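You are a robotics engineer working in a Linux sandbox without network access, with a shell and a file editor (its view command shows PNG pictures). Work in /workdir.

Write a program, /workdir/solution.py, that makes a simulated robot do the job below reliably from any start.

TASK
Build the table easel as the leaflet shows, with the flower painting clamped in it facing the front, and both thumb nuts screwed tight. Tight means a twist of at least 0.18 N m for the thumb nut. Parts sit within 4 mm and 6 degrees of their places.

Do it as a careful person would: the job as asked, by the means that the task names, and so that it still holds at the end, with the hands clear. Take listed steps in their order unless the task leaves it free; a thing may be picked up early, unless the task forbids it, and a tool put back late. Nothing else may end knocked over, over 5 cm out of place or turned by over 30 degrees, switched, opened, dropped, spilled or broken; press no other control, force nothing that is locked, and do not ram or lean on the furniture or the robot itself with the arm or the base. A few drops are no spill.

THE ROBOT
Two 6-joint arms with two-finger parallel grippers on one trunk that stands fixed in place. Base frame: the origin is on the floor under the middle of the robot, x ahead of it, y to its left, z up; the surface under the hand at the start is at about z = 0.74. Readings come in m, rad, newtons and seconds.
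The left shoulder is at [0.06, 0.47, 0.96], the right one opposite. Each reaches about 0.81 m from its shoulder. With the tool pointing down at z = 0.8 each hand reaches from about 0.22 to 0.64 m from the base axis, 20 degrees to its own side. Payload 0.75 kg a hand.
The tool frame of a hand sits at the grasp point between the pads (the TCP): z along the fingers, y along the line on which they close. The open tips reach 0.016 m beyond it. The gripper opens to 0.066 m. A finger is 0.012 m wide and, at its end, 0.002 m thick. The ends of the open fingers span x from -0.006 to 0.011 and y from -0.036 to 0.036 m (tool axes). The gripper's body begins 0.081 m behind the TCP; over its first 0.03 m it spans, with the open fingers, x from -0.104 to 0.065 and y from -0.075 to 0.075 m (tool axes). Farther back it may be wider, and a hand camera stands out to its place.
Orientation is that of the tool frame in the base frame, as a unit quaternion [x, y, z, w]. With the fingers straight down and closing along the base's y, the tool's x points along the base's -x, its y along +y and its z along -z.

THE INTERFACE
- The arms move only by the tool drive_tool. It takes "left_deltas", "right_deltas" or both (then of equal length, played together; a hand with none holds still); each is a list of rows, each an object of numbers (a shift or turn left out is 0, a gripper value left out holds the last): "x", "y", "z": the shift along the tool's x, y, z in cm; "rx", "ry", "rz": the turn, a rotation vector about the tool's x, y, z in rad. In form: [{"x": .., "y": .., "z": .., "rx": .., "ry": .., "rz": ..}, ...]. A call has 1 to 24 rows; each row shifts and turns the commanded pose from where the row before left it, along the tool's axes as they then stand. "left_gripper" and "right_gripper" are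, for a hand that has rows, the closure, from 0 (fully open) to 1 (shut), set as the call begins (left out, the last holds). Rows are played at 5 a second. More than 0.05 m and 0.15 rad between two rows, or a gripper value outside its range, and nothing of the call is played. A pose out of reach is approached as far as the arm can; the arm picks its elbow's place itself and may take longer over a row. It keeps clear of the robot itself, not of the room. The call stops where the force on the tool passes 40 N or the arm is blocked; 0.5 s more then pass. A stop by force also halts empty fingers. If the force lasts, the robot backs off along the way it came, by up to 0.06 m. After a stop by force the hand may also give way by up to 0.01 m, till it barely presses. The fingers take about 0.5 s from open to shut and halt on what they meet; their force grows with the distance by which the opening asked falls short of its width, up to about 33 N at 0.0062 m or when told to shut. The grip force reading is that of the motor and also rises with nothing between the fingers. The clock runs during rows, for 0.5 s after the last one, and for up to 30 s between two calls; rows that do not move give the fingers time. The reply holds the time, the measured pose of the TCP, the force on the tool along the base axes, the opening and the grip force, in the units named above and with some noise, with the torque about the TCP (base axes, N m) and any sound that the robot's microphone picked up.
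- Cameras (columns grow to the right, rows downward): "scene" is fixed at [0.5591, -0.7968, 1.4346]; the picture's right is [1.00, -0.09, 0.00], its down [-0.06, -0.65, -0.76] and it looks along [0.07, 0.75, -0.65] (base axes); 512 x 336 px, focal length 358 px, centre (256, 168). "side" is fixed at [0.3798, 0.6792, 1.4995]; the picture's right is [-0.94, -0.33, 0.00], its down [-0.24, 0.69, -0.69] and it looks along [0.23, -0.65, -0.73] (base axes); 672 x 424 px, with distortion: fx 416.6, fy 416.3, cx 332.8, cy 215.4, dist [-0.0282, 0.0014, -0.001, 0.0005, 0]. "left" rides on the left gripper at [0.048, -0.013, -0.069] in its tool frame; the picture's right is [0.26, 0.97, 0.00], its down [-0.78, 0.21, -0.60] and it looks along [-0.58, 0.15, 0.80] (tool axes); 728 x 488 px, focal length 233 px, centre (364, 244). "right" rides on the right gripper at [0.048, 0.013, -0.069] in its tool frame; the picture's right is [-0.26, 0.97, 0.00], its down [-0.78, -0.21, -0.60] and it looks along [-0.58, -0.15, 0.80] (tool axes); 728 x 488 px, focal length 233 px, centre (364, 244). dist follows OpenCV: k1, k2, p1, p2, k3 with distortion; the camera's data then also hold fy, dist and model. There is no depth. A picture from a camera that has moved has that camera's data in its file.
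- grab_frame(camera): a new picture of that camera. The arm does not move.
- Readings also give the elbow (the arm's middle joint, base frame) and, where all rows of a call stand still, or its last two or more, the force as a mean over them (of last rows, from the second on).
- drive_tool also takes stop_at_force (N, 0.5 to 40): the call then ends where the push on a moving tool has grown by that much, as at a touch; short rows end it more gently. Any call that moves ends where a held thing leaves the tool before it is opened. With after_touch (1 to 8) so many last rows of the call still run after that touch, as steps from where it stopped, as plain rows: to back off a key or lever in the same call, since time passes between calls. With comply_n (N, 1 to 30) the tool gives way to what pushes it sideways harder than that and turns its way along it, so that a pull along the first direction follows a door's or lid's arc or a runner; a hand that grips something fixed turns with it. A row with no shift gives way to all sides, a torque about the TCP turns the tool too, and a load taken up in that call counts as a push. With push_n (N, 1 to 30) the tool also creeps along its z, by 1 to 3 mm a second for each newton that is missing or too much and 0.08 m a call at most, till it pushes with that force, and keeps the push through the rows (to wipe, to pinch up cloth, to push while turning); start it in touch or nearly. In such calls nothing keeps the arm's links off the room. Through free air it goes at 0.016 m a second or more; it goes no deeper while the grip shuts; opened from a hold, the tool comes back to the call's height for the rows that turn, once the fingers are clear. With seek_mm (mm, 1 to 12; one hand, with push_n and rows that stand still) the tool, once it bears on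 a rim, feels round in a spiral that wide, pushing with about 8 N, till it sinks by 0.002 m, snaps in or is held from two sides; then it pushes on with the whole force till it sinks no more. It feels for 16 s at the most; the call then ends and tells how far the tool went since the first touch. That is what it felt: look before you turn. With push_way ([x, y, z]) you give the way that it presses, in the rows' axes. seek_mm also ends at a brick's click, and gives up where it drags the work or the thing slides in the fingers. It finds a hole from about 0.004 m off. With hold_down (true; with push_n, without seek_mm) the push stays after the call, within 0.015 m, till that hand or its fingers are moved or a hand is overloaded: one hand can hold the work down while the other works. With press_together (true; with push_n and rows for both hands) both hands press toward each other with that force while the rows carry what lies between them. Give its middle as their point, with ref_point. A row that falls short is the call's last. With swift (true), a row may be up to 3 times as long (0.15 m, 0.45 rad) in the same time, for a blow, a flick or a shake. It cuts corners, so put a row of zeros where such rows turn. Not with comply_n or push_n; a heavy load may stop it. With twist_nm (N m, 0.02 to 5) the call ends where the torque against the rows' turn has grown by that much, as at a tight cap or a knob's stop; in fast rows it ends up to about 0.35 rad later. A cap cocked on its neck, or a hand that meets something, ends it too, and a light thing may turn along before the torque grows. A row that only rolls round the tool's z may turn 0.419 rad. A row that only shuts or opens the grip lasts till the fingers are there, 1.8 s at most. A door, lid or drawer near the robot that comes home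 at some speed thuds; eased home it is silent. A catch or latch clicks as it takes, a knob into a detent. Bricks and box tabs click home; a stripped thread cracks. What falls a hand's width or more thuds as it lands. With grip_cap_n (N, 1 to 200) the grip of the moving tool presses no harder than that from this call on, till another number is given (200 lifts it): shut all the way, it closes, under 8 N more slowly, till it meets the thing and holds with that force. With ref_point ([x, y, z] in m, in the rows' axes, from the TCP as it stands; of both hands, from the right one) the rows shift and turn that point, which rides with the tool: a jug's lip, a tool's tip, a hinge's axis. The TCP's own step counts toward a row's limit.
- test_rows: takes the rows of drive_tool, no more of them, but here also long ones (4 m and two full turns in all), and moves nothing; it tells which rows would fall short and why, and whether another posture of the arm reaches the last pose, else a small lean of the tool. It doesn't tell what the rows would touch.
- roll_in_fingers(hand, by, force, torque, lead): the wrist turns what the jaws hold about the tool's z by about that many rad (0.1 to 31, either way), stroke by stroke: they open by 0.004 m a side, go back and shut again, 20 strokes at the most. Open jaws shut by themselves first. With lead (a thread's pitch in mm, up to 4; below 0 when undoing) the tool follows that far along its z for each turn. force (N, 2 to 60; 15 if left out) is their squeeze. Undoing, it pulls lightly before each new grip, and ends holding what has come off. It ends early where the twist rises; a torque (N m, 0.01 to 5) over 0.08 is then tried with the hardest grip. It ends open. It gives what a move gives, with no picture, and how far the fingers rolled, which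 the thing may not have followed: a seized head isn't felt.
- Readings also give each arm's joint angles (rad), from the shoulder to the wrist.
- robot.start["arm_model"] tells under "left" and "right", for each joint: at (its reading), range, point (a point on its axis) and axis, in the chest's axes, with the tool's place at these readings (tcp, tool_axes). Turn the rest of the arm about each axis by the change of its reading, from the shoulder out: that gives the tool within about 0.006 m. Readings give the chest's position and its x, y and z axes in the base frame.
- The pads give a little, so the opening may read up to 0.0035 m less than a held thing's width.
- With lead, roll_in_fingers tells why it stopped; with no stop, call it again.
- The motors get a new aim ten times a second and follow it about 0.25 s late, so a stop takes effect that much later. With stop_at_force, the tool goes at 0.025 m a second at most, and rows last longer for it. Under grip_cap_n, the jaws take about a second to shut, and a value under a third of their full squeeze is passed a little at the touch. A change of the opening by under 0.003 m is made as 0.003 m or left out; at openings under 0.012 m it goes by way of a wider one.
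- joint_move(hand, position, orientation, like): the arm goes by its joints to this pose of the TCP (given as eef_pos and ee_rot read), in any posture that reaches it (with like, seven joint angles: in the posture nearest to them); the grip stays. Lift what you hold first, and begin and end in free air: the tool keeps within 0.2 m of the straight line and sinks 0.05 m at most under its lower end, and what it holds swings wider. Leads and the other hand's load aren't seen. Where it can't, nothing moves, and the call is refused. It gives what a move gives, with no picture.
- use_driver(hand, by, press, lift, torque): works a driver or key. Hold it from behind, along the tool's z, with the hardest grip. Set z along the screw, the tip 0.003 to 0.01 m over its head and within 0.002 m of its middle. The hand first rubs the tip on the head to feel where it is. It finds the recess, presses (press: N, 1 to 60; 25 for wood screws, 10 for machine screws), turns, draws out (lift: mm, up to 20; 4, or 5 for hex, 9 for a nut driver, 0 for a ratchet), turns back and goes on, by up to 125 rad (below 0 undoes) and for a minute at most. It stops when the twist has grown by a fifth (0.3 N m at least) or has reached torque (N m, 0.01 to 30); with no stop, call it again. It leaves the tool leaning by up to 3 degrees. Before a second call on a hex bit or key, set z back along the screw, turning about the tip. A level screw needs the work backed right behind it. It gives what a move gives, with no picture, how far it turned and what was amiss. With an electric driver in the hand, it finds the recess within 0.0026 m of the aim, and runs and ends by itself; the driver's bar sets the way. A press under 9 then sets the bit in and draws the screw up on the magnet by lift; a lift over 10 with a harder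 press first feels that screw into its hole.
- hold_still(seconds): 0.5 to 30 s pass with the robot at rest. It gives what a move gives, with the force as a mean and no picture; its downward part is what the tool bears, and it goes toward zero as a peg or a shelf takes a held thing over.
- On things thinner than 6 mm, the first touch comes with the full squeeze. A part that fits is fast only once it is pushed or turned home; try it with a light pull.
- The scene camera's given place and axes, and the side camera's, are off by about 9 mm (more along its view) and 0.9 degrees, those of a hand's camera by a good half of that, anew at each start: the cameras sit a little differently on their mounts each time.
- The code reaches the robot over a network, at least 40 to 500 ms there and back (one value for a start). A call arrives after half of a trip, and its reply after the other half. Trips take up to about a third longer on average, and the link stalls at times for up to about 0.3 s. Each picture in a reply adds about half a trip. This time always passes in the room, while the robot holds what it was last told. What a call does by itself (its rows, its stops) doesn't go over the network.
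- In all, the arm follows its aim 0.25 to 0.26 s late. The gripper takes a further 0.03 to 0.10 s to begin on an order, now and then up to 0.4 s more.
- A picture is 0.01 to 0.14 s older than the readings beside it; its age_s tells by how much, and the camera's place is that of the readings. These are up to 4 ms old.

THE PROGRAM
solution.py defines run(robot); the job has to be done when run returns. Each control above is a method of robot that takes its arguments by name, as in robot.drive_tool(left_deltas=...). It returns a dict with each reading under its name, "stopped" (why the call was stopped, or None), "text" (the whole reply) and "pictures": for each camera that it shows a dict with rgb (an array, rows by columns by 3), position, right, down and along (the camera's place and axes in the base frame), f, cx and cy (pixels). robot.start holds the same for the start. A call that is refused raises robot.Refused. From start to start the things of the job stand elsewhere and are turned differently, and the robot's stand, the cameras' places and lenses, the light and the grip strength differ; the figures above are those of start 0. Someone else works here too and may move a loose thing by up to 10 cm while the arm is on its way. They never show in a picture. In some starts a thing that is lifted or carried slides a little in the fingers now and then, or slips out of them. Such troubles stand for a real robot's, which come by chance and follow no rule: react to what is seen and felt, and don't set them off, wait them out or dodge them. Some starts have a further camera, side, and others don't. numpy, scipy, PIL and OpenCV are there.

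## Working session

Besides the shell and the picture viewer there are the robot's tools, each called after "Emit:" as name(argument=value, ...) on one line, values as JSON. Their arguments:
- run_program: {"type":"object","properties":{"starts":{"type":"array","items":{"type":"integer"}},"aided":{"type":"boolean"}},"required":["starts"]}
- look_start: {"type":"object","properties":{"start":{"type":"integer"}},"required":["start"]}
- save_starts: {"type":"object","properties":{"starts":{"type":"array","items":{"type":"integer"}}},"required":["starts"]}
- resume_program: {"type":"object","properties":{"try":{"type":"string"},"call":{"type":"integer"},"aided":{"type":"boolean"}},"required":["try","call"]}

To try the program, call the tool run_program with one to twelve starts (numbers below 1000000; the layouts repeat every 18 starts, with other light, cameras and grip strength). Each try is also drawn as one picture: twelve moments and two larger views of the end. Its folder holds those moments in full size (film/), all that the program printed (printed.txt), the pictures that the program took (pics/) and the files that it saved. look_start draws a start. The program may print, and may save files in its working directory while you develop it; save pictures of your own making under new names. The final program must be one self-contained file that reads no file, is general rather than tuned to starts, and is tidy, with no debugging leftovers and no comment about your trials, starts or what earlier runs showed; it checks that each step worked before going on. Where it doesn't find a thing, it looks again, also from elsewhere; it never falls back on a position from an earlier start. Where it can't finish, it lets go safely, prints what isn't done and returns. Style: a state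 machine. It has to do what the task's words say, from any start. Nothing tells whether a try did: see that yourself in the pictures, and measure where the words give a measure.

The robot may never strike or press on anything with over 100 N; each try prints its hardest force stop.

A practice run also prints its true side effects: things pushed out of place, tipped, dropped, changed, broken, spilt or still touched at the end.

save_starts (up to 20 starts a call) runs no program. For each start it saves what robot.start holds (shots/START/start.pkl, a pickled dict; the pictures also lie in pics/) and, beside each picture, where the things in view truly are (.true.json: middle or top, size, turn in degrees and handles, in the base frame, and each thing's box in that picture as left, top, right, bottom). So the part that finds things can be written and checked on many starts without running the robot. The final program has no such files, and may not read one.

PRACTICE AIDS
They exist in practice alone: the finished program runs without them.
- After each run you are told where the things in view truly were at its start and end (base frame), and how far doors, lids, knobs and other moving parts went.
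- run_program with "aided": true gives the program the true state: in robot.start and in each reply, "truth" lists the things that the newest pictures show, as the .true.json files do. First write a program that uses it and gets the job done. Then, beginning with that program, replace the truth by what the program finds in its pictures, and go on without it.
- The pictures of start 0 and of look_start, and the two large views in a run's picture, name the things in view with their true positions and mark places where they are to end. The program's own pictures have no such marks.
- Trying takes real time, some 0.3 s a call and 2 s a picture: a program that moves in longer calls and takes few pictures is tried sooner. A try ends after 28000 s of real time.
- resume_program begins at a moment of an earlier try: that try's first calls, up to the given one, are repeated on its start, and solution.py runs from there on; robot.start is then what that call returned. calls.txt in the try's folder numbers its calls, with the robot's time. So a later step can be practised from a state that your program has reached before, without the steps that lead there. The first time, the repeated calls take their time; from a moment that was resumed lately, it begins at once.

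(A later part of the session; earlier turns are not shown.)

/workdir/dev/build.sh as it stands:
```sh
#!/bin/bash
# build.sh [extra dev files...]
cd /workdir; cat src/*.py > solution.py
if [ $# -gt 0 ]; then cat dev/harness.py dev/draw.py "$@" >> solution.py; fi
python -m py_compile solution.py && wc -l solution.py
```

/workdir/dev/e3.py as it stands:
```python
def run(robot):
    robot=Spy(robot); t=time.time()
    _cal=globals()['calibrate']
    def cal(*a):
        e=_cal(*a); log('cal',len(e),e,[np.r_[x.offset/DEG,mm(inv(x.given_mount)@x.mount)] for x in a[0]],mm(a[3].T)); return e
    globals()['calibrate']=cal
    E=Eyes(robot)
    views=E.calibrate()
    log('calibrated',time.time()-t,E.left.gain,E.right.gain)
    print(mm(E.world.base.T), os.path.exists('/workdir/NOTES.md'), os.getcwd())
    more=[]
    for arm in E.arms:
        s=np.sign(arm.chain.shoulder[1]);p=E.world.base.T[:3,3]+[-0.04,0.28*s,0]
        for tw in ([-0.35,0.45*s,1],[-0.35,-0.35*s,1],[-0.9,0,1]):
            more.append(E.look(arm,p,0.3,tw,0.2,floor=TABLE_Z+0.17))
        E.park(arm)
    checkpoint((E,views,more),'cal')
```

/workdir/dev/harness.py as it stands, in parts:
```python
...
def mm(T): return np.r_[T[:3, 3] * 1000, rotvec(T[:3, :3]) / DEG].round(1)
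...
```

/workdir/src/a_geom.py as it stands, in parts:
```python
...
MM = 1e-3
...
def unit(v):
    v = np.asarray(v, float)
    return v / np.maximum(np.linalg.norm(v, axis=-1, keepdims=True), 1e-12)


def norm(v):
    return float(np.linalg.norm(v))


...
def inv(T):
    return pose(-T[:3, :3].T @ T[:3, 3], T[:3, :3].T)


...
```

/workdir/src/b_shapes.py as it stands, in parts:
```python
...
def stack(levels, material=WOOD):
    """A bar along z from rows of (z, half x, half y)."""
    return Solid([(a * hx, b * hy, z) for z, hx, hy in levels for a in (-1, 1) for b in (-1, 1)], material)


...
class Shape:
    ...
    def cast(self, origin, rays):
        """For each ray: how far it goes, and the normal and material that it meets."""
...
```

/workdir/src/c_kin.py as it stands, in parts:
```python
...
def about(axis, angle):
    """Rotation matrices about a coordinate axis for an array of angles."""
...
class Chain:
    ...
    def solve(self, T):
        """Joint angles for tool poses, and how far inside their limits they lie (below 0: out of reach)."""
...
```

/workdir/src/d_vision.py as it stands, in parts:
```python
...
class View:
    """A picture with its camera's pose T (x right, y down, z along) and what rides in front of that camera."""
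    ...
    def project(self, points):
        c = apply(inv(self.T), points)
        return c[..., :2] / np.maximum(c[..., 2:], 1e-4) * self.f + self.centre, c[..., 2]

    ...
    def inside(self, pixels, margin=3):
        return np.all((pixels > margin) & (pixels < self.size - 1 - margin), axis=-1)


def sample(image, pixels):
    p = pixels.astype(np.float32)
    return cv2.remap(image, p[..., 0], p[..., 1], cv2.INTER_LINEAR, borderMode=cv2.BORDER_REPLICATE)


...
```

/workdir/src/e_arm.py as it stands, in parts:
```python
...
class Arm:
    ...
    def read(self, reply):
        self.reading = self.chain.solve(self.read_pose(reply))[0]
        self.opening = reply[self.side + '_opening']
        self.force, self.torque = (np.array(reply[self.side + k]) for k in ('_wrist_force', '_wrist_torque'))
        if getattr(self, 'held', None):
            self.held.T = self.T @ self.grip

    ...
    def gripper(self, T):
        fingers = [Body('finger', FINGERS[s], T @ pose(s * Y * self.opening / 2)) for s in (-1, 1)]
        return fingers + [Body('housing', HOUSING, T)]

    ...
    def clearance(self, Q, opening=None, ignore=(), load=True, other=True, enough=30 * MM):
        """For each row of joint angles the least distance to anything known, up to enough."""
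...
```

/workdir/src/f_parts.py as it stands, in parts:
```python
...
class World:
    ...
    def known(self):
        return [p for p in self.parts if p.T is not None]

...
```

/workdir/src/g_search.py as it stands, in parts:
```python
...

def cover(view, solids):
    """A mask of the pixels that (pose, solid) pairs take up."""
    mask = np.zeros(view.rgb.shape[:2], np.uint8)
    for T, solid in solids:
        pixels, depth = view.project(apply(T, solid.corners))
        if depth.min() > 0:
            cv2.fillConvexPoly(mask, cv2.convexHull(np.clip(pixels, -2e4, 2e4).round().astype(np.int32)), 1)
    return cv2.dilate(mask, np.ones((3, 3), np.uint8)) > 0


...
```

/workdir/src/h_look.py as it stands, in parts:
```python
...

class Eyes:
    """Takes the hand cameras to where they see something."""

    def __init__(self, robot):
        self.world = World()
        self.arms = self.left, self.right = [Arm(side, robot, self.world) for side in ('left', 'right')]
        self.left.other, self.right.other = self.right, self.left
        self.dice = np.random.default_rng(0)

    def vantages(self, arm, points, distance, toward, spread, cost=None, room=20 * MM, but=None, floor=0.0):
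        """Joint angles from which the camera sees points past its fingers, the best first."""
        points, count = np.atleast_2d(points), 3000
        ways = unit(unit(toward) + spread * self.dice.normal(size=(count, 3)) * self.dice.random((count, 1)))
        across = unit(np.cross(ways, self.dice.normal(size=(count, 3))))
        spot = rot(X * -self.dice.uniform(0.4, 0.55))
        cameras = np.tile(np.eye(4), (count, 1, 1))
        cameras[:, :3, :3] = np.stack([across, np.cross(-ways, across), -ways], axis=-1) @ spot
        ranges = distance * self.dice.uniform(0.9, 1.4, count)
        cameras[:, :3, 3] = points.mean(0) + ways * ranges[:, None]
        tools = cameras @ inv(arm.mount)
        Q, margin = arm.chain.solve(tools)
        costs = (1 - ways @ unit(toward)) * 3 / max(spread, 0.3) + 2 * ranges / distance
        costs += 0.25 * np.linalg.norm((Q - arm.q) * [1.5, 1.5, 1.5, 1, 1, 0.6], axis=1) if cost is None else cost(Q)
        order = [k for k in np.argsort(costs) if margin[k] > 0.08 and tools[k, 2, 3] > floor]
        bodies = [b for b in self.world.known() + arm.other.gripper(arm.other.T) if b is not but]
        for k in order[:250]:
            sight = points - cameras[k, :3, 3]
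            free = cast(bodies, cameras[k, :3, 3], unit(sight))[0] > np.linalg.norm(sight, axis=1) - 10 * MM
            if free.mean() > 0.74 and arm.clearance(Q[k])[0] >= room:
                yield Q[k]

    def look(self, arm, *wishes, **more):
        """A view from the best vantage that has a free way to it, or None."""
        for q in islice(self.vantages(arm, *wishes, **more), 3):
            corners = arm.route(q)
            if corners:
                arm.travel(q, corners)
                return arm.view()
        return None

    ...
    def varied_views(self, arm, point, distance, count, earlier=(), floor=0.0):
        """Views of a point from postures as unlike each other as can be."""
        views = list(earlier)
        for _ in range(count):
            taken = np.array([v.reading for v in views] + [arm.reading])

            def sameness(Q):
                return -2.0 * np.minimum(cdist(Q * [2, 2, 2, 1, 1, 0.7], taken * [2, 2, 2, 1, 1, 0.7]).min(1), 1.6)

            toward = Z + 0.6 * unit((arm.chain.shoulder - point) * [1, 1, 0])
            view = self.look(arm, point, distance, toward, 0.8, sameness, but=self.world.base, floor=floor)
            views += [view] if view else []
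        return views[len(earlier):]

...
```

View /workdir/v/a.png

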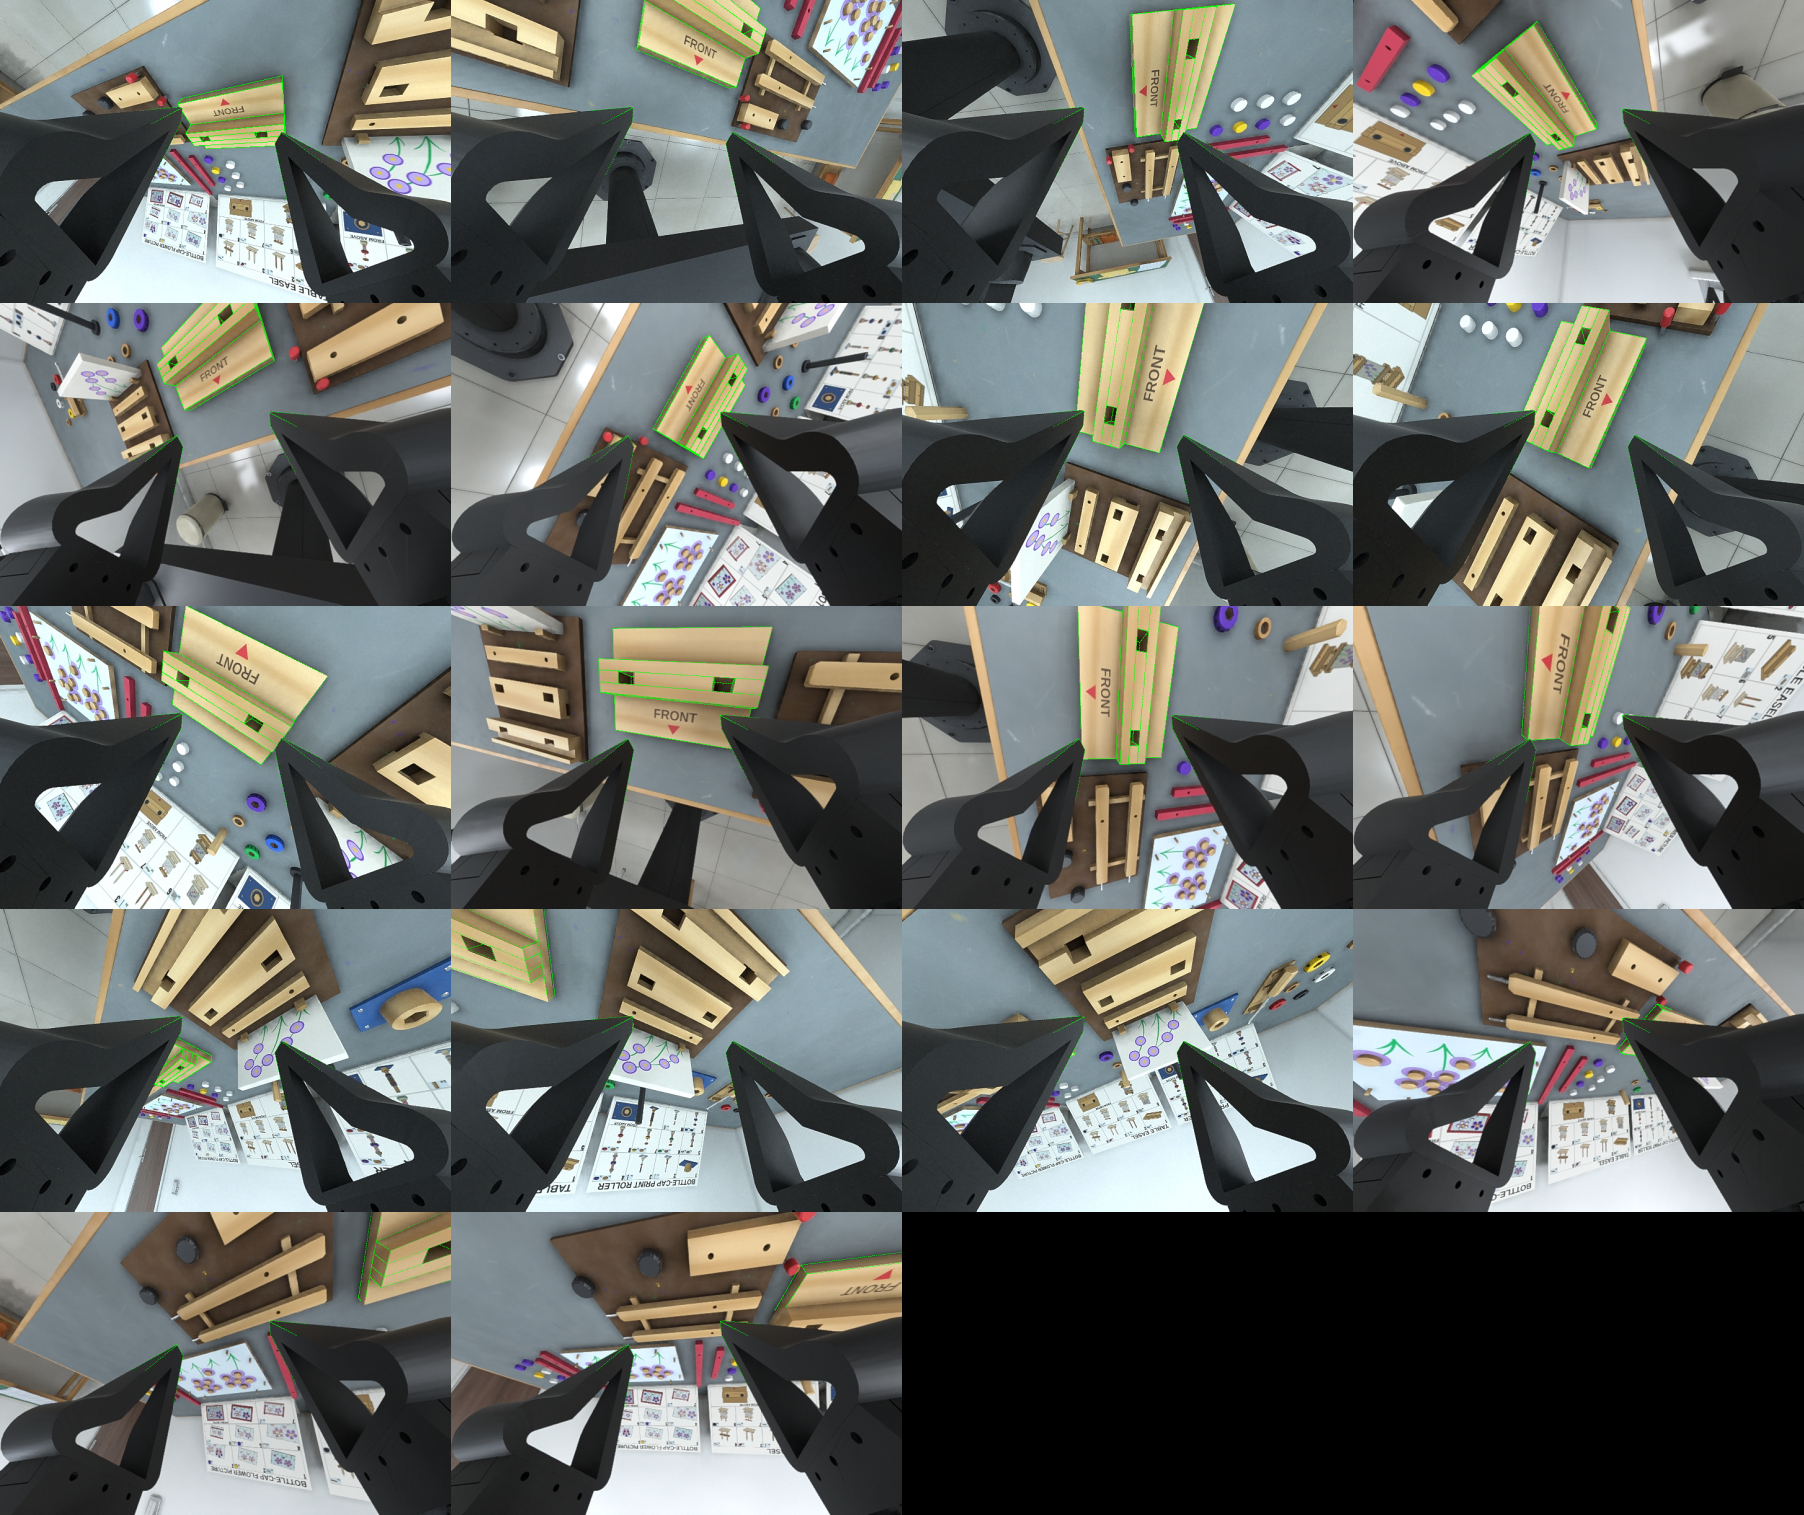

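```bash
cd /workdir; python - <<'EOF'
s=open('src/h_look.py').read()
a=s.index('    def vantages');b=s.index('    def look')
s=s[:a]+'''    def vantages(self, arm, points, distance, toward, spread, cost=None, room=20 * MM, but=(), floor=0.0):
        """Joint angles from which the camera sees points past its fingers, the best first."""
        points, count, dice = np.atleast_2d(points), 4000, self.dice
        ways = unit(unit(toward) + spread * dice.normal(size=(count, 3)) * dice.random((count, 1)))
        across = unit(np.cross(ways, dice.normal(size=(count, 3))))
        spots = about(0, -dice.uniform(0.2, 0.6, count)) @ about(1, dice.normal(0, 0.12, count))
        ranges = distance * dice.uniform(0.9, 1.4, count)
        cameras = np.tile(np.eye(4), (count, 1, 1))
        cameras[:, :3, :3] = np.stack([across, np.cross(-ways, across), -ways], axis=-1) @ spots
        cameras[:, :3, 3] = points.mean(0) + ways * ranges[:, None]
        tools = cameras @ inv(arm.mount)
        Q, margin = arm.chain.solve(tools)
        lens = View(self.robot.start['pictures'][arm.side], np.eye(4), arm.gain)
        pixels = lens.project((points - cameras[:, None, :3, 3]) @ cameras[:, :3, :3])[0]
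        fingers = cover(lens, [(b.T, s) for b in arm.gripper(inv(arm.mount))[:2] for s in b.shape.solids], 21)
        hidden = ~lens.inside(pixels, 25) | (sample(fingers.astype(np.uint8), pixels) > 0)
        costs = (1 - ways @ unit(toward)) * 3 / max(spread, 0.3) + 2 * ranges / distance + 4 * hidden.mean(1)
        costs += 0.25 * np.linalg.norm((Q - arm.q) * [1.5, 1.5, 1.5, 1, 1, 0.6], axis=1) if cost is None else cost(Q)
        order = [k for k in np.argsort(costs) if margin[k] > 0.08 and tools[k, 2, 3] > floor]
        bodies = [b for b in self.world.known() + arm.other.gripper(arm.other.T) if b not in but]
        for k in order[:400]:
            sight = points - cameras[k, :3, 3]
            free = cast(bodies, cameras[k, :3, 3], unit(sight))[0] > np.linalg.norm(sight, axis=1) - 10 * MM
            if free.mean() > 0.74 and arm.clearance(Q[k])[0] >= room:
                yield Q[k]

'''+s[b:]
s=s.replace("self.world = World()","self.robot, self.world = robot, World()")
s=s.replace('''            view = self.look(arm, point, distance, toward, 0.8, sameness, but=self.world.base, floor=floor)''','''            view = self.look(arm, square(point, 0.08), distance, toward, 0.8, sameness, but=[self.world.base],
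                             floor=floor)''')
s=s.replace('''class Eyes:''','''def square(middle, half):
    return middle + half * np.array([[0, 0, 0], [1, 1, 0], [1, -1, 0], [-1, 1, 0], [-1, -1, 0]])


class Eyes:''')
open('src/h_look.py','w').write(s)
s=open('src/g_search.py').read()
s=s.replace("def cover(view, solids):","def cover(view, solids, grow=3):").replace("np.ones((3, 3), np.uint8)) > 0","np.ones((grow, grow), np.uint8)) > 0")
open('src/g_search.py','w').write(s)
s=open('dev/e3.py').read()
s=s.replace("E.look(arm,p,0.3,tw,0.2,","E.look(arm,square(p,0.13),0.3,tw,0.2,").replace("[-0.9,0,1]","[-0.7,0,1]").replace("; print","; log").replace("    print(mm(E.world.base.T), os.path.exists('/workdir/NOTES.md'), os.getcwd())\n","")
open('dev/e3.py','w').write(s)
EOF
dev/build.sh dev/e3.py
```

```text
1180 solution.py
```

Emit:
run_program(starts=[2,4,6,8,9,11,13,14,16])

```text
start 2: the program ran to its end; ended at 199 s after 63 calls; force stops 0; side effects: none; picture: runs/011_start2/film.png
truly, at the start (base frame, m): easel upright middle [0.551, -0.224, 0.763], turned 176.0 degrees; stop pin middle [0.433, -0.296, 0.757], turned -103.0 degrees; easel upright middle [0.615, -0.228, 0.763], turned 176.0 degrees; stop pin middle [0.44, -0.35, 0.765], turned 61.0 degrees; easel ledge middle [0.487, 0.348, 0.761], turned -94.0 degrees; flower painting middle [0.682, 0.336, 0.808], turned -94.0 degrees; canvas clamp middle [0.568, 0.343, 0.757], turned -94.0 degrees; head rail middle [0.634, 0.339, 0.755], turned -94.0 degrees; thumb nut middle [0.463, -0.251, 0.756], turned -36.0 degrees; thumb nut middle [0.475, -0.312, 0.756], turned 86.0 degrees; rail board middle [0.578, 0.342, 0.754], turned -94.0 degrees; upright board middle [0.543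, -0.223, 0.754], turned -94.0 degrees; easel base middle [0.594, 0.045, 0.765], turned -90.0 degrees
truly, at the end (base frame, m): easel upright middle [0.551, -0.224, 0.763], turned 176.0 degrees; stop pin middle [0.433, -0.296, 0.757], turned -103.0 degrees; easel upright middle [0.615, -0.228, 0.763], turned 176.0 degrees; stop pin middle [0.44, -0.35, 0.765], turned 61.0 degrees; easel ledge middle [0.487, 0.348, 0.761], turned -94.0 degrees; flower painting middle [0.682, 0.336, 0.808], turned -94.0 degrees; canvas clamp middle [0.568, 0.343, 0.757], turned -94.0 degrees; head rail middle [0.634, 0.339, 0.755], turned -94.0 degrees; thumb nut middle [0.463, -0.251, 0.756], turned -36.0 degrees; thumb nut middle [0.475, -0.312, 0.756], turned 86.0 degrees; rail board middle [0.578, 0.342, 0.754], turned -94.0 degrees; upright board middle [0.543, -0.223, 0.754], turned -94.0 degrees

start 4: the program ran to its end; ended at 190 s after 62 calls; force stops 0; side effects: none; picture: runs/011_start4/film.png
truly, at the start (base frame, m): easel upright middle [0.507, -0.223, 0.763], turned -177.0 degrees; stop pin middle [0.397, -0.106, 0.765], turned 139.0 degrees; easel upright middle [0.571, -0.22, 0.763], turned -177.0 degrees; stop pin middle [0.466, -0.168, 0.765], turned 30.0 degrees; easel ledge middle [0.412, 0.295, 0.761], turned -93.0 degrees; flower painting middle [0.608, 0.284, 0.808], turned -93.0 degrees; canvas clamp middle [0.493, 0.291, 0.757], turned -93.0 degrees; head rail middle [0.559, 0.287, 0.755], turned -93.0 degrees; thumb nut middle [0.419, -0.237, 0.756], turned -135.0 degrees; thumb nut middle [0.409, -0.378, 0.754], turned 119.0 degrees; upright board middle [0.499, -0.223, 0.754], turned -87.0 degrees; easel base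 middle [0.544, 0.045, 0.765], turned -90.0 degrees; rail board middle [0.503, 0.29, 0.754], turned -93.0 degrees
truly, at the end (base frame, m): easel upright middle [0.507, -0.223, 0.763], turned -177.0 degrees; stop pin middle [0.397, -0.106, 0.765], turned 139.0 degrees; easel upright middle [0.571, -0.22, 0.763], turned -177.0 degrees; stop pin middle [0.466, -0.168, 0.765], turned 30.0 degrees; easel ledge middle [0.412, 0.295, 0.761], turned -93.0 degrees; flower painting middle [0.608, 0.284, 0.808], turned -93.0 degrees; canvas clamp middle [0.493, 0.291, 0.757], turned -93.0 degrees; head rail middle [0.559, 0.287, 0.755], turned -93.0 degrees; thumb nut middle [0.419, -0.237, 0.756], turned -135.0 degrees; thumb nut middle [0.409, -0.378, 0.754], turned 119.0 degrees; rail board middle [0.503, 0.29, 0.754], turned -93.0 degrees; upright board middle [0.499, -0.223, 0.754], turned -87.0 degrees; cork ring middle [0.709, 0.355, 0.744], turned 90.0 degrees

start 6: the program ran to its end; ended at 177 s after 59 calls; force stops 0; side effects: none; picture: runs/011_start6/film.png
truly, at the start (base frame, m): easel upright middle [0.552, -0.25, 0.763], turned 175.0 degrees; stop pin middle [0.465, -0.121, 0.766], turned 158.0 degrees; easel upright middle [0.616, -0.255, 0.763], turned 175.0 degrees; stop pin middle [0.436, -0.226, 0.757], turned 144.0 degrees; easel ledge middle [0.461, 0.364, 0.761], turned 80.0 degrees; flower painting middle [0.661, 0.3, 0.808], turned -97.0 degrees; canvas clamp middle [0.547, 0.314, 0.757], turned -97.0 degrees; head rail middle [0.613, 0.306, 0.755], turned -97.0 degrees; thumb nut middle [0.481, -0.268, 0.756], turned 85.0 degrees; thumb nut middle [0.462, -0.318, 0.756], turned 160.0 degrees; upright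 board middle [0.544, -0.248, 0.754], turned -95.0 degrees; easel base middle [0.594, 0.045, 0.765], turned -90.0 degrees; violet bottle cap middle [0.731, -0.084, 0.746], turned -21.0 degrees; rail board middle [0.558, 0.313, 0.754], turned -97.0 degrees
truly, at the end (base frame, m): easel upright middle [0.552, -0.25, 0.763], turned 175.0 degrees; stop pin middle [0.465, -0.121, 0.766], turned 158.0 degrees; easel upright middle [0.616, -0.255, 0.763], turned 175.0 degrees; stop pin middle [0.436, -0.226, 0.757], turned 144.0 degrees; easel ledge middle [0.461, 0.364, 0.761], turned 80.0 degrees; flower painting middle [0.661, 0.3, 0.808], turned -97.0 degrees; canvas clamp middle [0.547, 0.314, 0.757], turned -97.0 degrees; head rail middle [0.613, 0.306, 0.755], turned -97.0 degrees; thumb nut middle [0.481, -0.268, 0.756], turned 85.0 degrees; thumb nut middle [0.462, -0.318, 0.756], turned 160.0 degrees; rail board middle [0.558, 0.313, 0.754], turned -97.0 degrees; upright board middle [0.544, -0.248, 0.754], turned -95.0 degrees

start 8: the program ran to its end; ended at 190 s after 62 calls; force stops 0; side effects: none; picture: runs/011_start8/film.png
truly, at the start (base frame, m): easel upright middle [0.453, -0.244, 0.763], turned 178.0 degrees; stop pin middle [0.345, -0.107, 0.757], turned 118.0 degrees; easel upright middle [0.517, -0.247, 0.763], turned 178.0 degrees; stop pin middle [0.553, -0.173, 0.757], turned 151.0 degrees; easel ledge middle [0.341, 0.279, 0.759], turned 90.0 degrees; flower painting middle [0.577, 0.28, 0.808], turned -89.0 degrees; canvas clamp middle [0.462, 0.279, 0.757], turned -89.0 degrees; head rail middle [0.528, 0.28, 0.755], turned -89.0 degrees; thumb nut middle [0.382, -0.266, 0.756], turned 88.0 degrees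; thumb nut middle [0.392, -0.351, 0.756], turned 60.0 degrees; easel base middle [0.494, 0.045, 0.765], turned -90.0 degrees; upright board middle [0.445, -0.243, 0.754], turned -92.0 degrees; rail board middle [0.472, 0.279, 0.754], turned -89.0 degrees; violet print cap middle [0.659, 0.185, 0.746], turned -90.0 degrees; white bottle cap middle [0.659, -0.019, 0.746], turned 77.0 degrees; violet bottle cap middle [0.631, -0.084, 0.746], turned -21.0 degrees
truly, at the end (base frame, m): easel upright middle [0.453, -0.244, 0.763], turned 178.0 degrees; stop pin middle [0.345, -0.107, 0.757], turned 118.0 degrees; easel upright middle [0.517, -0.247, 0.763], turned 178.0 degrees; stop pin middle [0.553, -0.173, 0.757], turned 151.0 degrees; easel ledge middle [0.341, 0.279, 0.759], turned 90.0 degrees; flower painting middle [0.577, 0.28, 0.808], turned -89.0 degrees; canvas clamp middle [0.462, 0.279, 0.757], turned -89.0 degrees; head rail middle [0.528, 0.28, 0.755], turned -89.0 degrees; thumb nut middle [0.382, -0.266, 0.756], turned 88.0 degrees; thumb nut middle [0.392, -0.351, 0.756], turned 60.0 degrees; rail board middle [0.472, 0.279, 0.754], turned -89.0 degrees; upright board middle [0.445, -0.243, 0.754], turned -92.0 degrees; cork ring middle [0.659, 0.355, 0.744], turned 90.0 degrees; cork ring middle [0.644, 0.275, 0.744], turned 90.0 degrees; peg picture board middle [0.694, -0.415, 0.754], turned -90.0 degrees

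start 9: the program ran to its end; ended at 192 s after 61 calls; force stops 0; side effects: none; picture: runs/011_start9/film.png
truly, at the start (base frame, m): easel upright middle [0.551, -0.247, 0.763], turned -177.0 degrees; stop pin middle [0.505, -0.123, 0.765], turned 23.0 degrees; easel upright middle [0.615, -0.244, 0.763], turned -177.0 degrees; stop pin middle [0.649, -0.205, 0.757], turned 13.0 degrees; easel ledge middle [0.459, 0.276, 0.761], turned -76.0 degrees; flower painting middle [0.666, 0.317, 0.808], turned -91.0 degrees; canvas clamp middle [0.551, 0.319, 0.757], turned -91.0 degrees; head rail middle [0.617, 0.318, 0.755], turned -91.0 degrees; thumb nut middle [0.476, -0.264, 0.756], turned 35.0 degrees; thumb nut middle [0.47, -0.329, 0.756], turned 157.0 degrees; upright board middle [0.543, -0.247, 0.754], turned -87.0 degrees; easel base middle [0.594, 0.045, 0.765], turned -90.0 degrees; rail board middle [0.561, 0.319, 0.754], turned -91.0 degrees
truly, at the end (base frame, m): easel upright middle [0.551, -0.247, 0.763], turned -177.0 degrees; stop pin middle [0.505, -0.123, 0.765], turned 23.0 degrees; easel upright middle [0.615, -0.244, 0.763], turned -177.0 degrees; stop pin middle [0.649, -0.205, 0.757], turned 13.0 degrees; easel ledge middle [0.459, 0.276, 0.761], turned -76.0 degrees; flower painting middle [0.666, 0.317, 0.808], turned -91.0 degrees; canvas clamp middle [0.551, 0.319, 0.757], turned -91.0 degrees; head rail middle [0.617, 0.318, 0.755], turned -91.0 degrees; thumb nut middle [0.476, -0.264, 0.756], turned 35.0 degrees; thumb nut middle [0.47, -0.329, 0.756], turned 157.0 degrees; rail board middle [0.561, 0.319, 0.754], turned -91.0 degrees; upright board middle [0.543, -0.247, 0.754], turned -87.0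 degrees

start 11: the program ran to its end; ended at 185 s after 59 calls; force stops 0; side effects: none; picture: runs/011_start11/film.png
truly, at the start (base frame, m): easel upright middle [0.516, -0.319, 0.763], turned 178.0 degrees; stop pin middle [0.399, -0.281, 0.757], turned -124.0 degrees; easel upright middle [0.58, -0.321, 0.763], turned 178.0 degrees; stop pin middle [0.48, -0.196, 0.765], turned 159.0 degrees; easel ledge middle [0.413, 0.18, 0.761], turned -89.0 degrees; flower painting middle [0.609, 0.182, 0.808], turned -89.0 degrees; canvas clamp middle [0.494, 0.181, 0.757], turned -89.0 degrees; head rail middle [0.561, 0.182, 0.755], turned -89.0 degrees; thumb nut middle [0.446, -0.341, 0.756], turned 88.0 degrees; thumb nut middle [0.427, -0.462, 0.754], turned 134.0 degrees; easel base middle [0.544, -0.055, 0.765], turned -90.0 degrees; rail board middle [0.505, 0.181, 0.754], turned -89.0 degrees; upright board middle [0.508, -0.318, 0.754], turned -92.0 degrees; violet print cap middle [0.709, 0.085, 0.746], turned -90.0 degrees; cork ring middle [0.694, 0.175, 0.744], turned 90.0 degrees; violet bottle cap middle [0.681, -0.184, 0.746], turned -21.0 degrees
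truly, at the end (base frame, m): easel upright middle [0.516, -0.319, 0.763], turned 178.0 degrees; stop pin middle [0.399, -0.281, 0.757], turned -124.0 degrees; easel upright middle [0.58, -0.321, 0.763], turned 178.0 degrees; stop pin middle [0.48, -0.196, 0.765], turned 159.0 degrees; easel ledge middle [0.413, 0.18, 0.761], turned -89.0 degrees; flower painting middle [0.609, 0.182, 0.808], turned -89.0 degrees; canvas clamp middle [0.494, 0.181, 0.757], turned -89.0 degrees; head rail middle [0.561, 0.182, 0.755], turned -89.0 degrees; thumb nut middle [0.446, -0.341, 0.756], turned 88.0 degrees; thumb nut middle [0.427, -0.462, 0.754], turned 134.0 degrees; upright board middle [0.508, -0.318, 0.754], turned -92.0 degrees; rail board middle [0.505, 0.181, 0.754], turned -89.0 degrees

start 13: the program ran to its end; ended at 194 s after 61 calls; force stops 0; side effects: none; picture: runs/011_start13/film.png
truly, at the start (base frame, m): easel upright middle [0.551, -0.219, 0.763], turned 178.0 degrees; stop pin middle [0.444, -0.34, 0.765], turned 129.0 degrees; easel upright middle [0.615, -0.222, 0.763], turned 178.0 degrees; stop pin middle [0.507, -0.426, 0.746], turned 1.0 degrees; easel ledge middle [0.474, 0.314, 0.761], turned -98.0 degrees; flower painting middle [0.668, 0.287, 0.808], turned -98.0 degrees; canvas clamp middle [0.555, 0.303, 0.757], turned -98.0 degrees; head rail middle [0.623, 0.342, 0.755], turned 87.0 degrees; thumb nut middle [0.495, -0.229, 0.756], turned 105.0 degrees; thumb nut middle [0.481, -0.284, 0.756], turned -33.0 degrees; upright board middle [0.543, -0.219, 0.754], turned -92.0 degrees; easel base middle [0.594, 0.045, 0.765], turned -90.0 degrees; rail board middle [0.565, 0.302, 0.754], turned -98.0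 degrees
truly, at the end (base frame, m): easel upright middle [0.551, -0.219, 0.763], turned 178.0 degrees; stop pin middle [0.444, -0.34, 0.765], turned 129.0 degrees; easel upright middle [0.615, -0.222, 0.763], turned 178.0 degrees; stop pin middle [0.507, -0.426, 0.746], turned 1.0 degrees; easel ledge middle [0.474, 0.314, 0.761], turned -98.0 degrees; flower painting middle [0.668, 0.287, 0.808], turned -98.0 degrees; canvas clamp middle [0.555, 0.303, 0.757], turned -98.0 degrees; head rail middle [0.623, 0.342, 0.755], turned 87.0 degrees; thumb nut middle [0.495, -0.229, 0.756], turned 105.0 degrees; thumb nut middle [0.481, -0.284, 0.756], turned -33.0 degrees; rail board middle [0.565, 0.302, 0.754], turned -98.0 degrees; upright board middle [0.543, -0.219, 0.754], turned -92.0 degrees

start 14: the program ran to its end; ended at 185 s after 60 calls; force stops 0; side effects: none; picture: runs/011_start14/film.png
truly, at the start (base frame, m): easel upright middle [0.553, -0.296, 0.763], turned -177.0 degrees; stop pin middle [0.521, -0.293, 0.754], turned 43.0 degrees; easel upright middle [0.617, -0.293, 0.763], turned -177.0 degrees; stop pin middle [0.448, -0.244, 0.765], turned 172.0 degrees; easel ledge middle [0.487, 0.232, 0.761], turned 82.0 degrees; flower painting middle [0.687, 0.278, 0.808], turned -87.0 degrees; canvas clamp middle [0.572, 0.273, 0.757], turned -87.0 degrees; head rail middle [0.638, 0.276, 0.755], turned -87.0 degrees; thumb nut middle [0.489, -0.343, 0.756], turned -130.0 degrees; thumb nut middle [0.488, -0.392, 0.756], turned 93.0 degrees; upright board middle [0.545, -0.296, 0.754], turned -87.0 degrees; easel base middle [0.594, -0.005, 0.765], turned -90.0 degrees
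truly, at the end (base frame, m): easel upright middle [0.553, -0.296, 0.763], turned -177.0 degrees; stop pin middle [0.521, -0.293, 0.754], turned 43.0 degrees; easel upright middle [0.617, -0.293, 0.763], turned -177.0 degrees; stop pin middle [0.448, -0.244, 0.765], turned 172.0 degrees; easel ledge middle [0.487, 0.232, 0.761], turned 82.0 degrees; flower painting middle [0.687, 0.278, 0.808], turned -87.0 degrees; canvas clamp middle [0.572, 0.273, 0.757], turned -87.0 degrees; head rail middle [0.638, 0.276, 0.755], turned -87.0 degrees; thumb nut middle [0.489, -0.343, 0.756], turned -130.0 degrees; thumb nut middle [0.488, -0.392, 0.756], turned 93.0 degrees; upright board middle [0.545, -0.296, 0.754], turned -87.0 degrees; rail board middle [0.582, 0.273, 0.754], turned -87.0 degrees

start 16: the program ran to its end; ended at 188 s after 63 calls; force stops 0; side effects: none; picture: runs/011_start16/film.png
truly, at the start (base frame, m): easel upright middle [0.554, -0.351, 0.763], turned -177.0 degrees; stop pin middle [0.515, -0.235, 0.755], turned -90.0 degrees; easel upright middle [0.618, -0.347, 0.763], turned -177.0 degrees; stop pin middle [0.446, -0.409, 0.757], turned 127.0 degrees; easel ledge middle [0.46, 0.316, 0.761], turned -72.0 degrees; flower painting middle [0.675, 0.248, 0.808], turned -87.0 degrees; canvas clamp middle [0.56, 0.241, 0.757], turned -87.0 degrees; head rail middle [0.626, 0.245, 0.755], turned -87.0 degrees; thumb nut middle [0.482, -0.352, 0.756], turned 73.0 degrees; thumb nut middle [0.508, -0.473, 0.756], turned -125.0 degrees; upright board middle [0.546, -0.351, 0.754], turned -87.0 degrees; easel base middle [0.594, -0.055, 0.765], turned -90.0 degrees; rail board middle [0.57, 0.242, 0.754], turned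 -87.0 degrees
truly, at the end (base frame, m): easel upright middle [0.554, -0.351, 0.763], turned -177.0 degrees; stop pin middle [0.515, -0.235, 0.755], turned -90.0 degrees; easel upright middle [0.618, -0.347, 0.763], turned -177.0 degrees; stop pin middle [0.446, -0.409, 0.757], turned 127.0 degrees; easel ledge middle [0.46, 0.316, 0.761], turned -72.0 degrees; flower painting middle [0.675, 0.248, 0.808], turned -87.0 degrees; canvas clamp middle [0.56, 0.241, 0.757], turned -87.0 degrees; head rail middle [0.626, 0.245, 0.755], turned -87.0 degrees; thumb nut middle [0.482, -0.352, 0.756], turned 73.0 degrees; thumb nut middle [0.508, -0.473, 0.756], turned -125.0 degrees; upright board middle [0.546, -0.351, 0.754], turned -87.0 degrees; rail board middle [0.57, 0.242, 0.754], turned -87.0 degrees
```

```bash
cd /workdir; for d in runs/011*; do echo $d; tail -n 2 $d/log.txt; done
```

```text
runs/011_start11
[44] cal 12 [2.25 2.13 1.4  2.41 2.61 1.17 0.81 0.78 1.41 1.35 1.06 0.7 ] [array([-0.62,  0.05,  0.34,  2.38, -0.76, -3.25,  5.1 , -0.6 , -5.6 ,  0.1 ,  0.  ,  0.3 ]), array([-0.78,  0.21, -0.41,  2.33,  0.31,  2.52,  1.2 ,  4.2 ,  0.5 ,  0.1 ,  0.4 ,  0.5 ])] [550.7 -53.5 740.    0.    0.   -0.2]
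[44] calibrated 43.92593717575073 [1.19 1.13 1.07] [1.19 1.11 1.03]
runs/011_start13
[45] cal 12 [1.22 1.46 1.14 1.96 2.58 2.09 1.22 0.88 0.89 1.71 1.51 1.04] [array([ 0.46,  0.04, -0.04, -0.56, -1.09, -2.03,  2.  , -4.1 , -6.1 ,  0.9 ,  0.4 ,  0.1 ]), array([ 0.77, -0.14,  0.2 , -1.  , -3.42, -0.14, -0.4 , -1.5 , -9.2 , -0.3 , -0.6 ,  0.2 ])] [605.1  47.2 740.    0.    0.    0.3]
[45] calibrated 45.67921042442322 [1.29 1.19 1.13] [1.19 1.06 1.03]
runs/011_start14
[44] cal 12 [2.39 1.42 1.54 1.44 2.33 1.86 0.54 0.83 1.41 0.82 1.26 1.18] [array([ 0.13, -0.02, -0.04,  0.  ,  1.48, -1.29,  1.7 ,  0.4 , -5.2 ,  0.3 , -0.4 ,  0.  ]), array([-0.14, -0.13,  0.15, -0.16,  1.24,  1.04, -1.1 ,  1.4 , -7.7 ,  0.5 ,  0.3 ,  0.3 ])] [595.3  -5.2 740.    0.    0.   -0.1]
[44] calibrated 46.80338191986084 [0.97 0.9  0.88] [1.2  1.12 1.11]
runs/011_start16
[47] cal 12 [3.3  1.67 1.28 1.31 2.61 1.56 1.73 1.2  1.06 1.37 1.39 1.8 ] [array([-0.05, -0.18, -0.05, -1.84, -2.  , -1.84,  3.7 , -4.6 , -1.1 , -0.1 , -0.2 , -0.1 ]), array([ 1.03,  0.22, -0.06, -4.36, -0.36,  2.14, -0.7 ,  5.9 , -1.8 ,  0.1 , -0.2 ,  0.3 ])] [600.9 -60.8 740.    0.    0.   -0.1]
[47] calibrated 46.72192358970642 [1.1  1.09 1.1 ] [1.03 0.99 0.99]
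runs/011_start2
[47] cal 12 [1.81 1.65 1.77 2.53 2.51 1.95 1.28 1.04 0.99 2.28 1.47 1.84] [array([ 0.63, -0.41,  0.55, -0.89,  0.65, -0.84,  0.  , -3.9 , -3.2 ,  0.2 , -0.1 ,  0.2 ]), array([-0.64, -0.46,  0.57,  1.95, -0.48, -4.36, -1.  ,  3.  , -4.  ,  0.4 , -0.2 , -0.  ])] [597.9  47.4 740.    0.    0.   -0. ]
[47] calibrated 47.48762392997742 [1.04 1.01 1.  ] [1.04 0.95 0.9 ]
runs/011_start4
[45] cal 12 [1.61 1.98 1.34 2.14 2.24 1.1  1.05 1.26 1.66 1.9  1.38 1.46] [array([-0.04, -0.17,  0.28, -0.01, -2.09,  3.47, -0.8 , -2.1 , -7.3 , -0.1 ,  0.2 ,  0.  ]), array([-0.88, -0.  , -0.12,  1.42, -0.14, -1.13, -2.3 ,  1.7 , -2.2 , -0.  ,  0.2 , -0.1 ])] [554.4  42.8 740.    0.    0.   -0.3]
[45] calibrated 46.672914028167725 [0.93 0.89 0.9 ] [1.   0.98 1.01]
runs/011_start6
[43] cal 12 [1.4  0.99 0.95 2.09 2.   1.98 0.97 1.05 0.51 1.11 0.92 1.46] [array([ 0.46, -0.19,  0.32, -1.87,  0.94,  2.02, -4.4 , -1.8 ,  0.8 ,  0.2 , -0.2 , -0.  ]), array([ 0.85,  0.28, -0.28, -2.46,  1.6 , -0.82, -3.5 , -0.8 ,  7.3 ,  0.5 ,  0.2 ,  0.4 ])] [593.9  42.3 740.    0.    0.    0.1]
[43] calibrated 41.96781516075134 [1.08 1.03 1.05] [1.22 1.19 1.22]
runs/011_start8
[46] cal 12 [0.65 1.36 0.98 1.54 1.71 1.82 1.59 0.53 0.91 0.95 2.22 1.94] [array([-0.3 , -0.19,  0.23, -0.61, -0.11,  5.78,  1.7 ,  1.  , -0.5 ,  0.3 ,  0.2 ,  0.1 ]), array([ 0.03,  0.47, -0.71, -0.71,  2.86, -1.36,  2.3 , -0.7 ,  2.3 , -0.4 ,  0.2 , -0.3 ])] [494.6  41.2 740.    0.    0.   -0.3]
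[46] calibrated 49.60912108421326 [0.9  0.86 0.87] [1.17 1.1  1.11]
runs/011_start9
[46] cal 12 [2.63 1.12 1.32 2.17 2.19 1.34 1.14 2.32 1.83 1.28 1.12 1.86] [array([-1.33,  0.11,  0.23,  2.05, -2.82,  0.6 , -3.9 ,  3.2 ,  7.2 , -0.4 ,  0.1 ,  0.6 ]), array([-0.39,  0.32, -0.35, -1.69,  1.73, -0.88, -1.6 ,  2.5 ,  3.5 ,  0.2 , -0.2 ,  0.2 ])] [602.1  36.7 740.    0.    0.   -0.7]
[46] calibrated 47.97948384284973 [0.99 0.92 0.9 ] [1.22 1.09 1.04]
```

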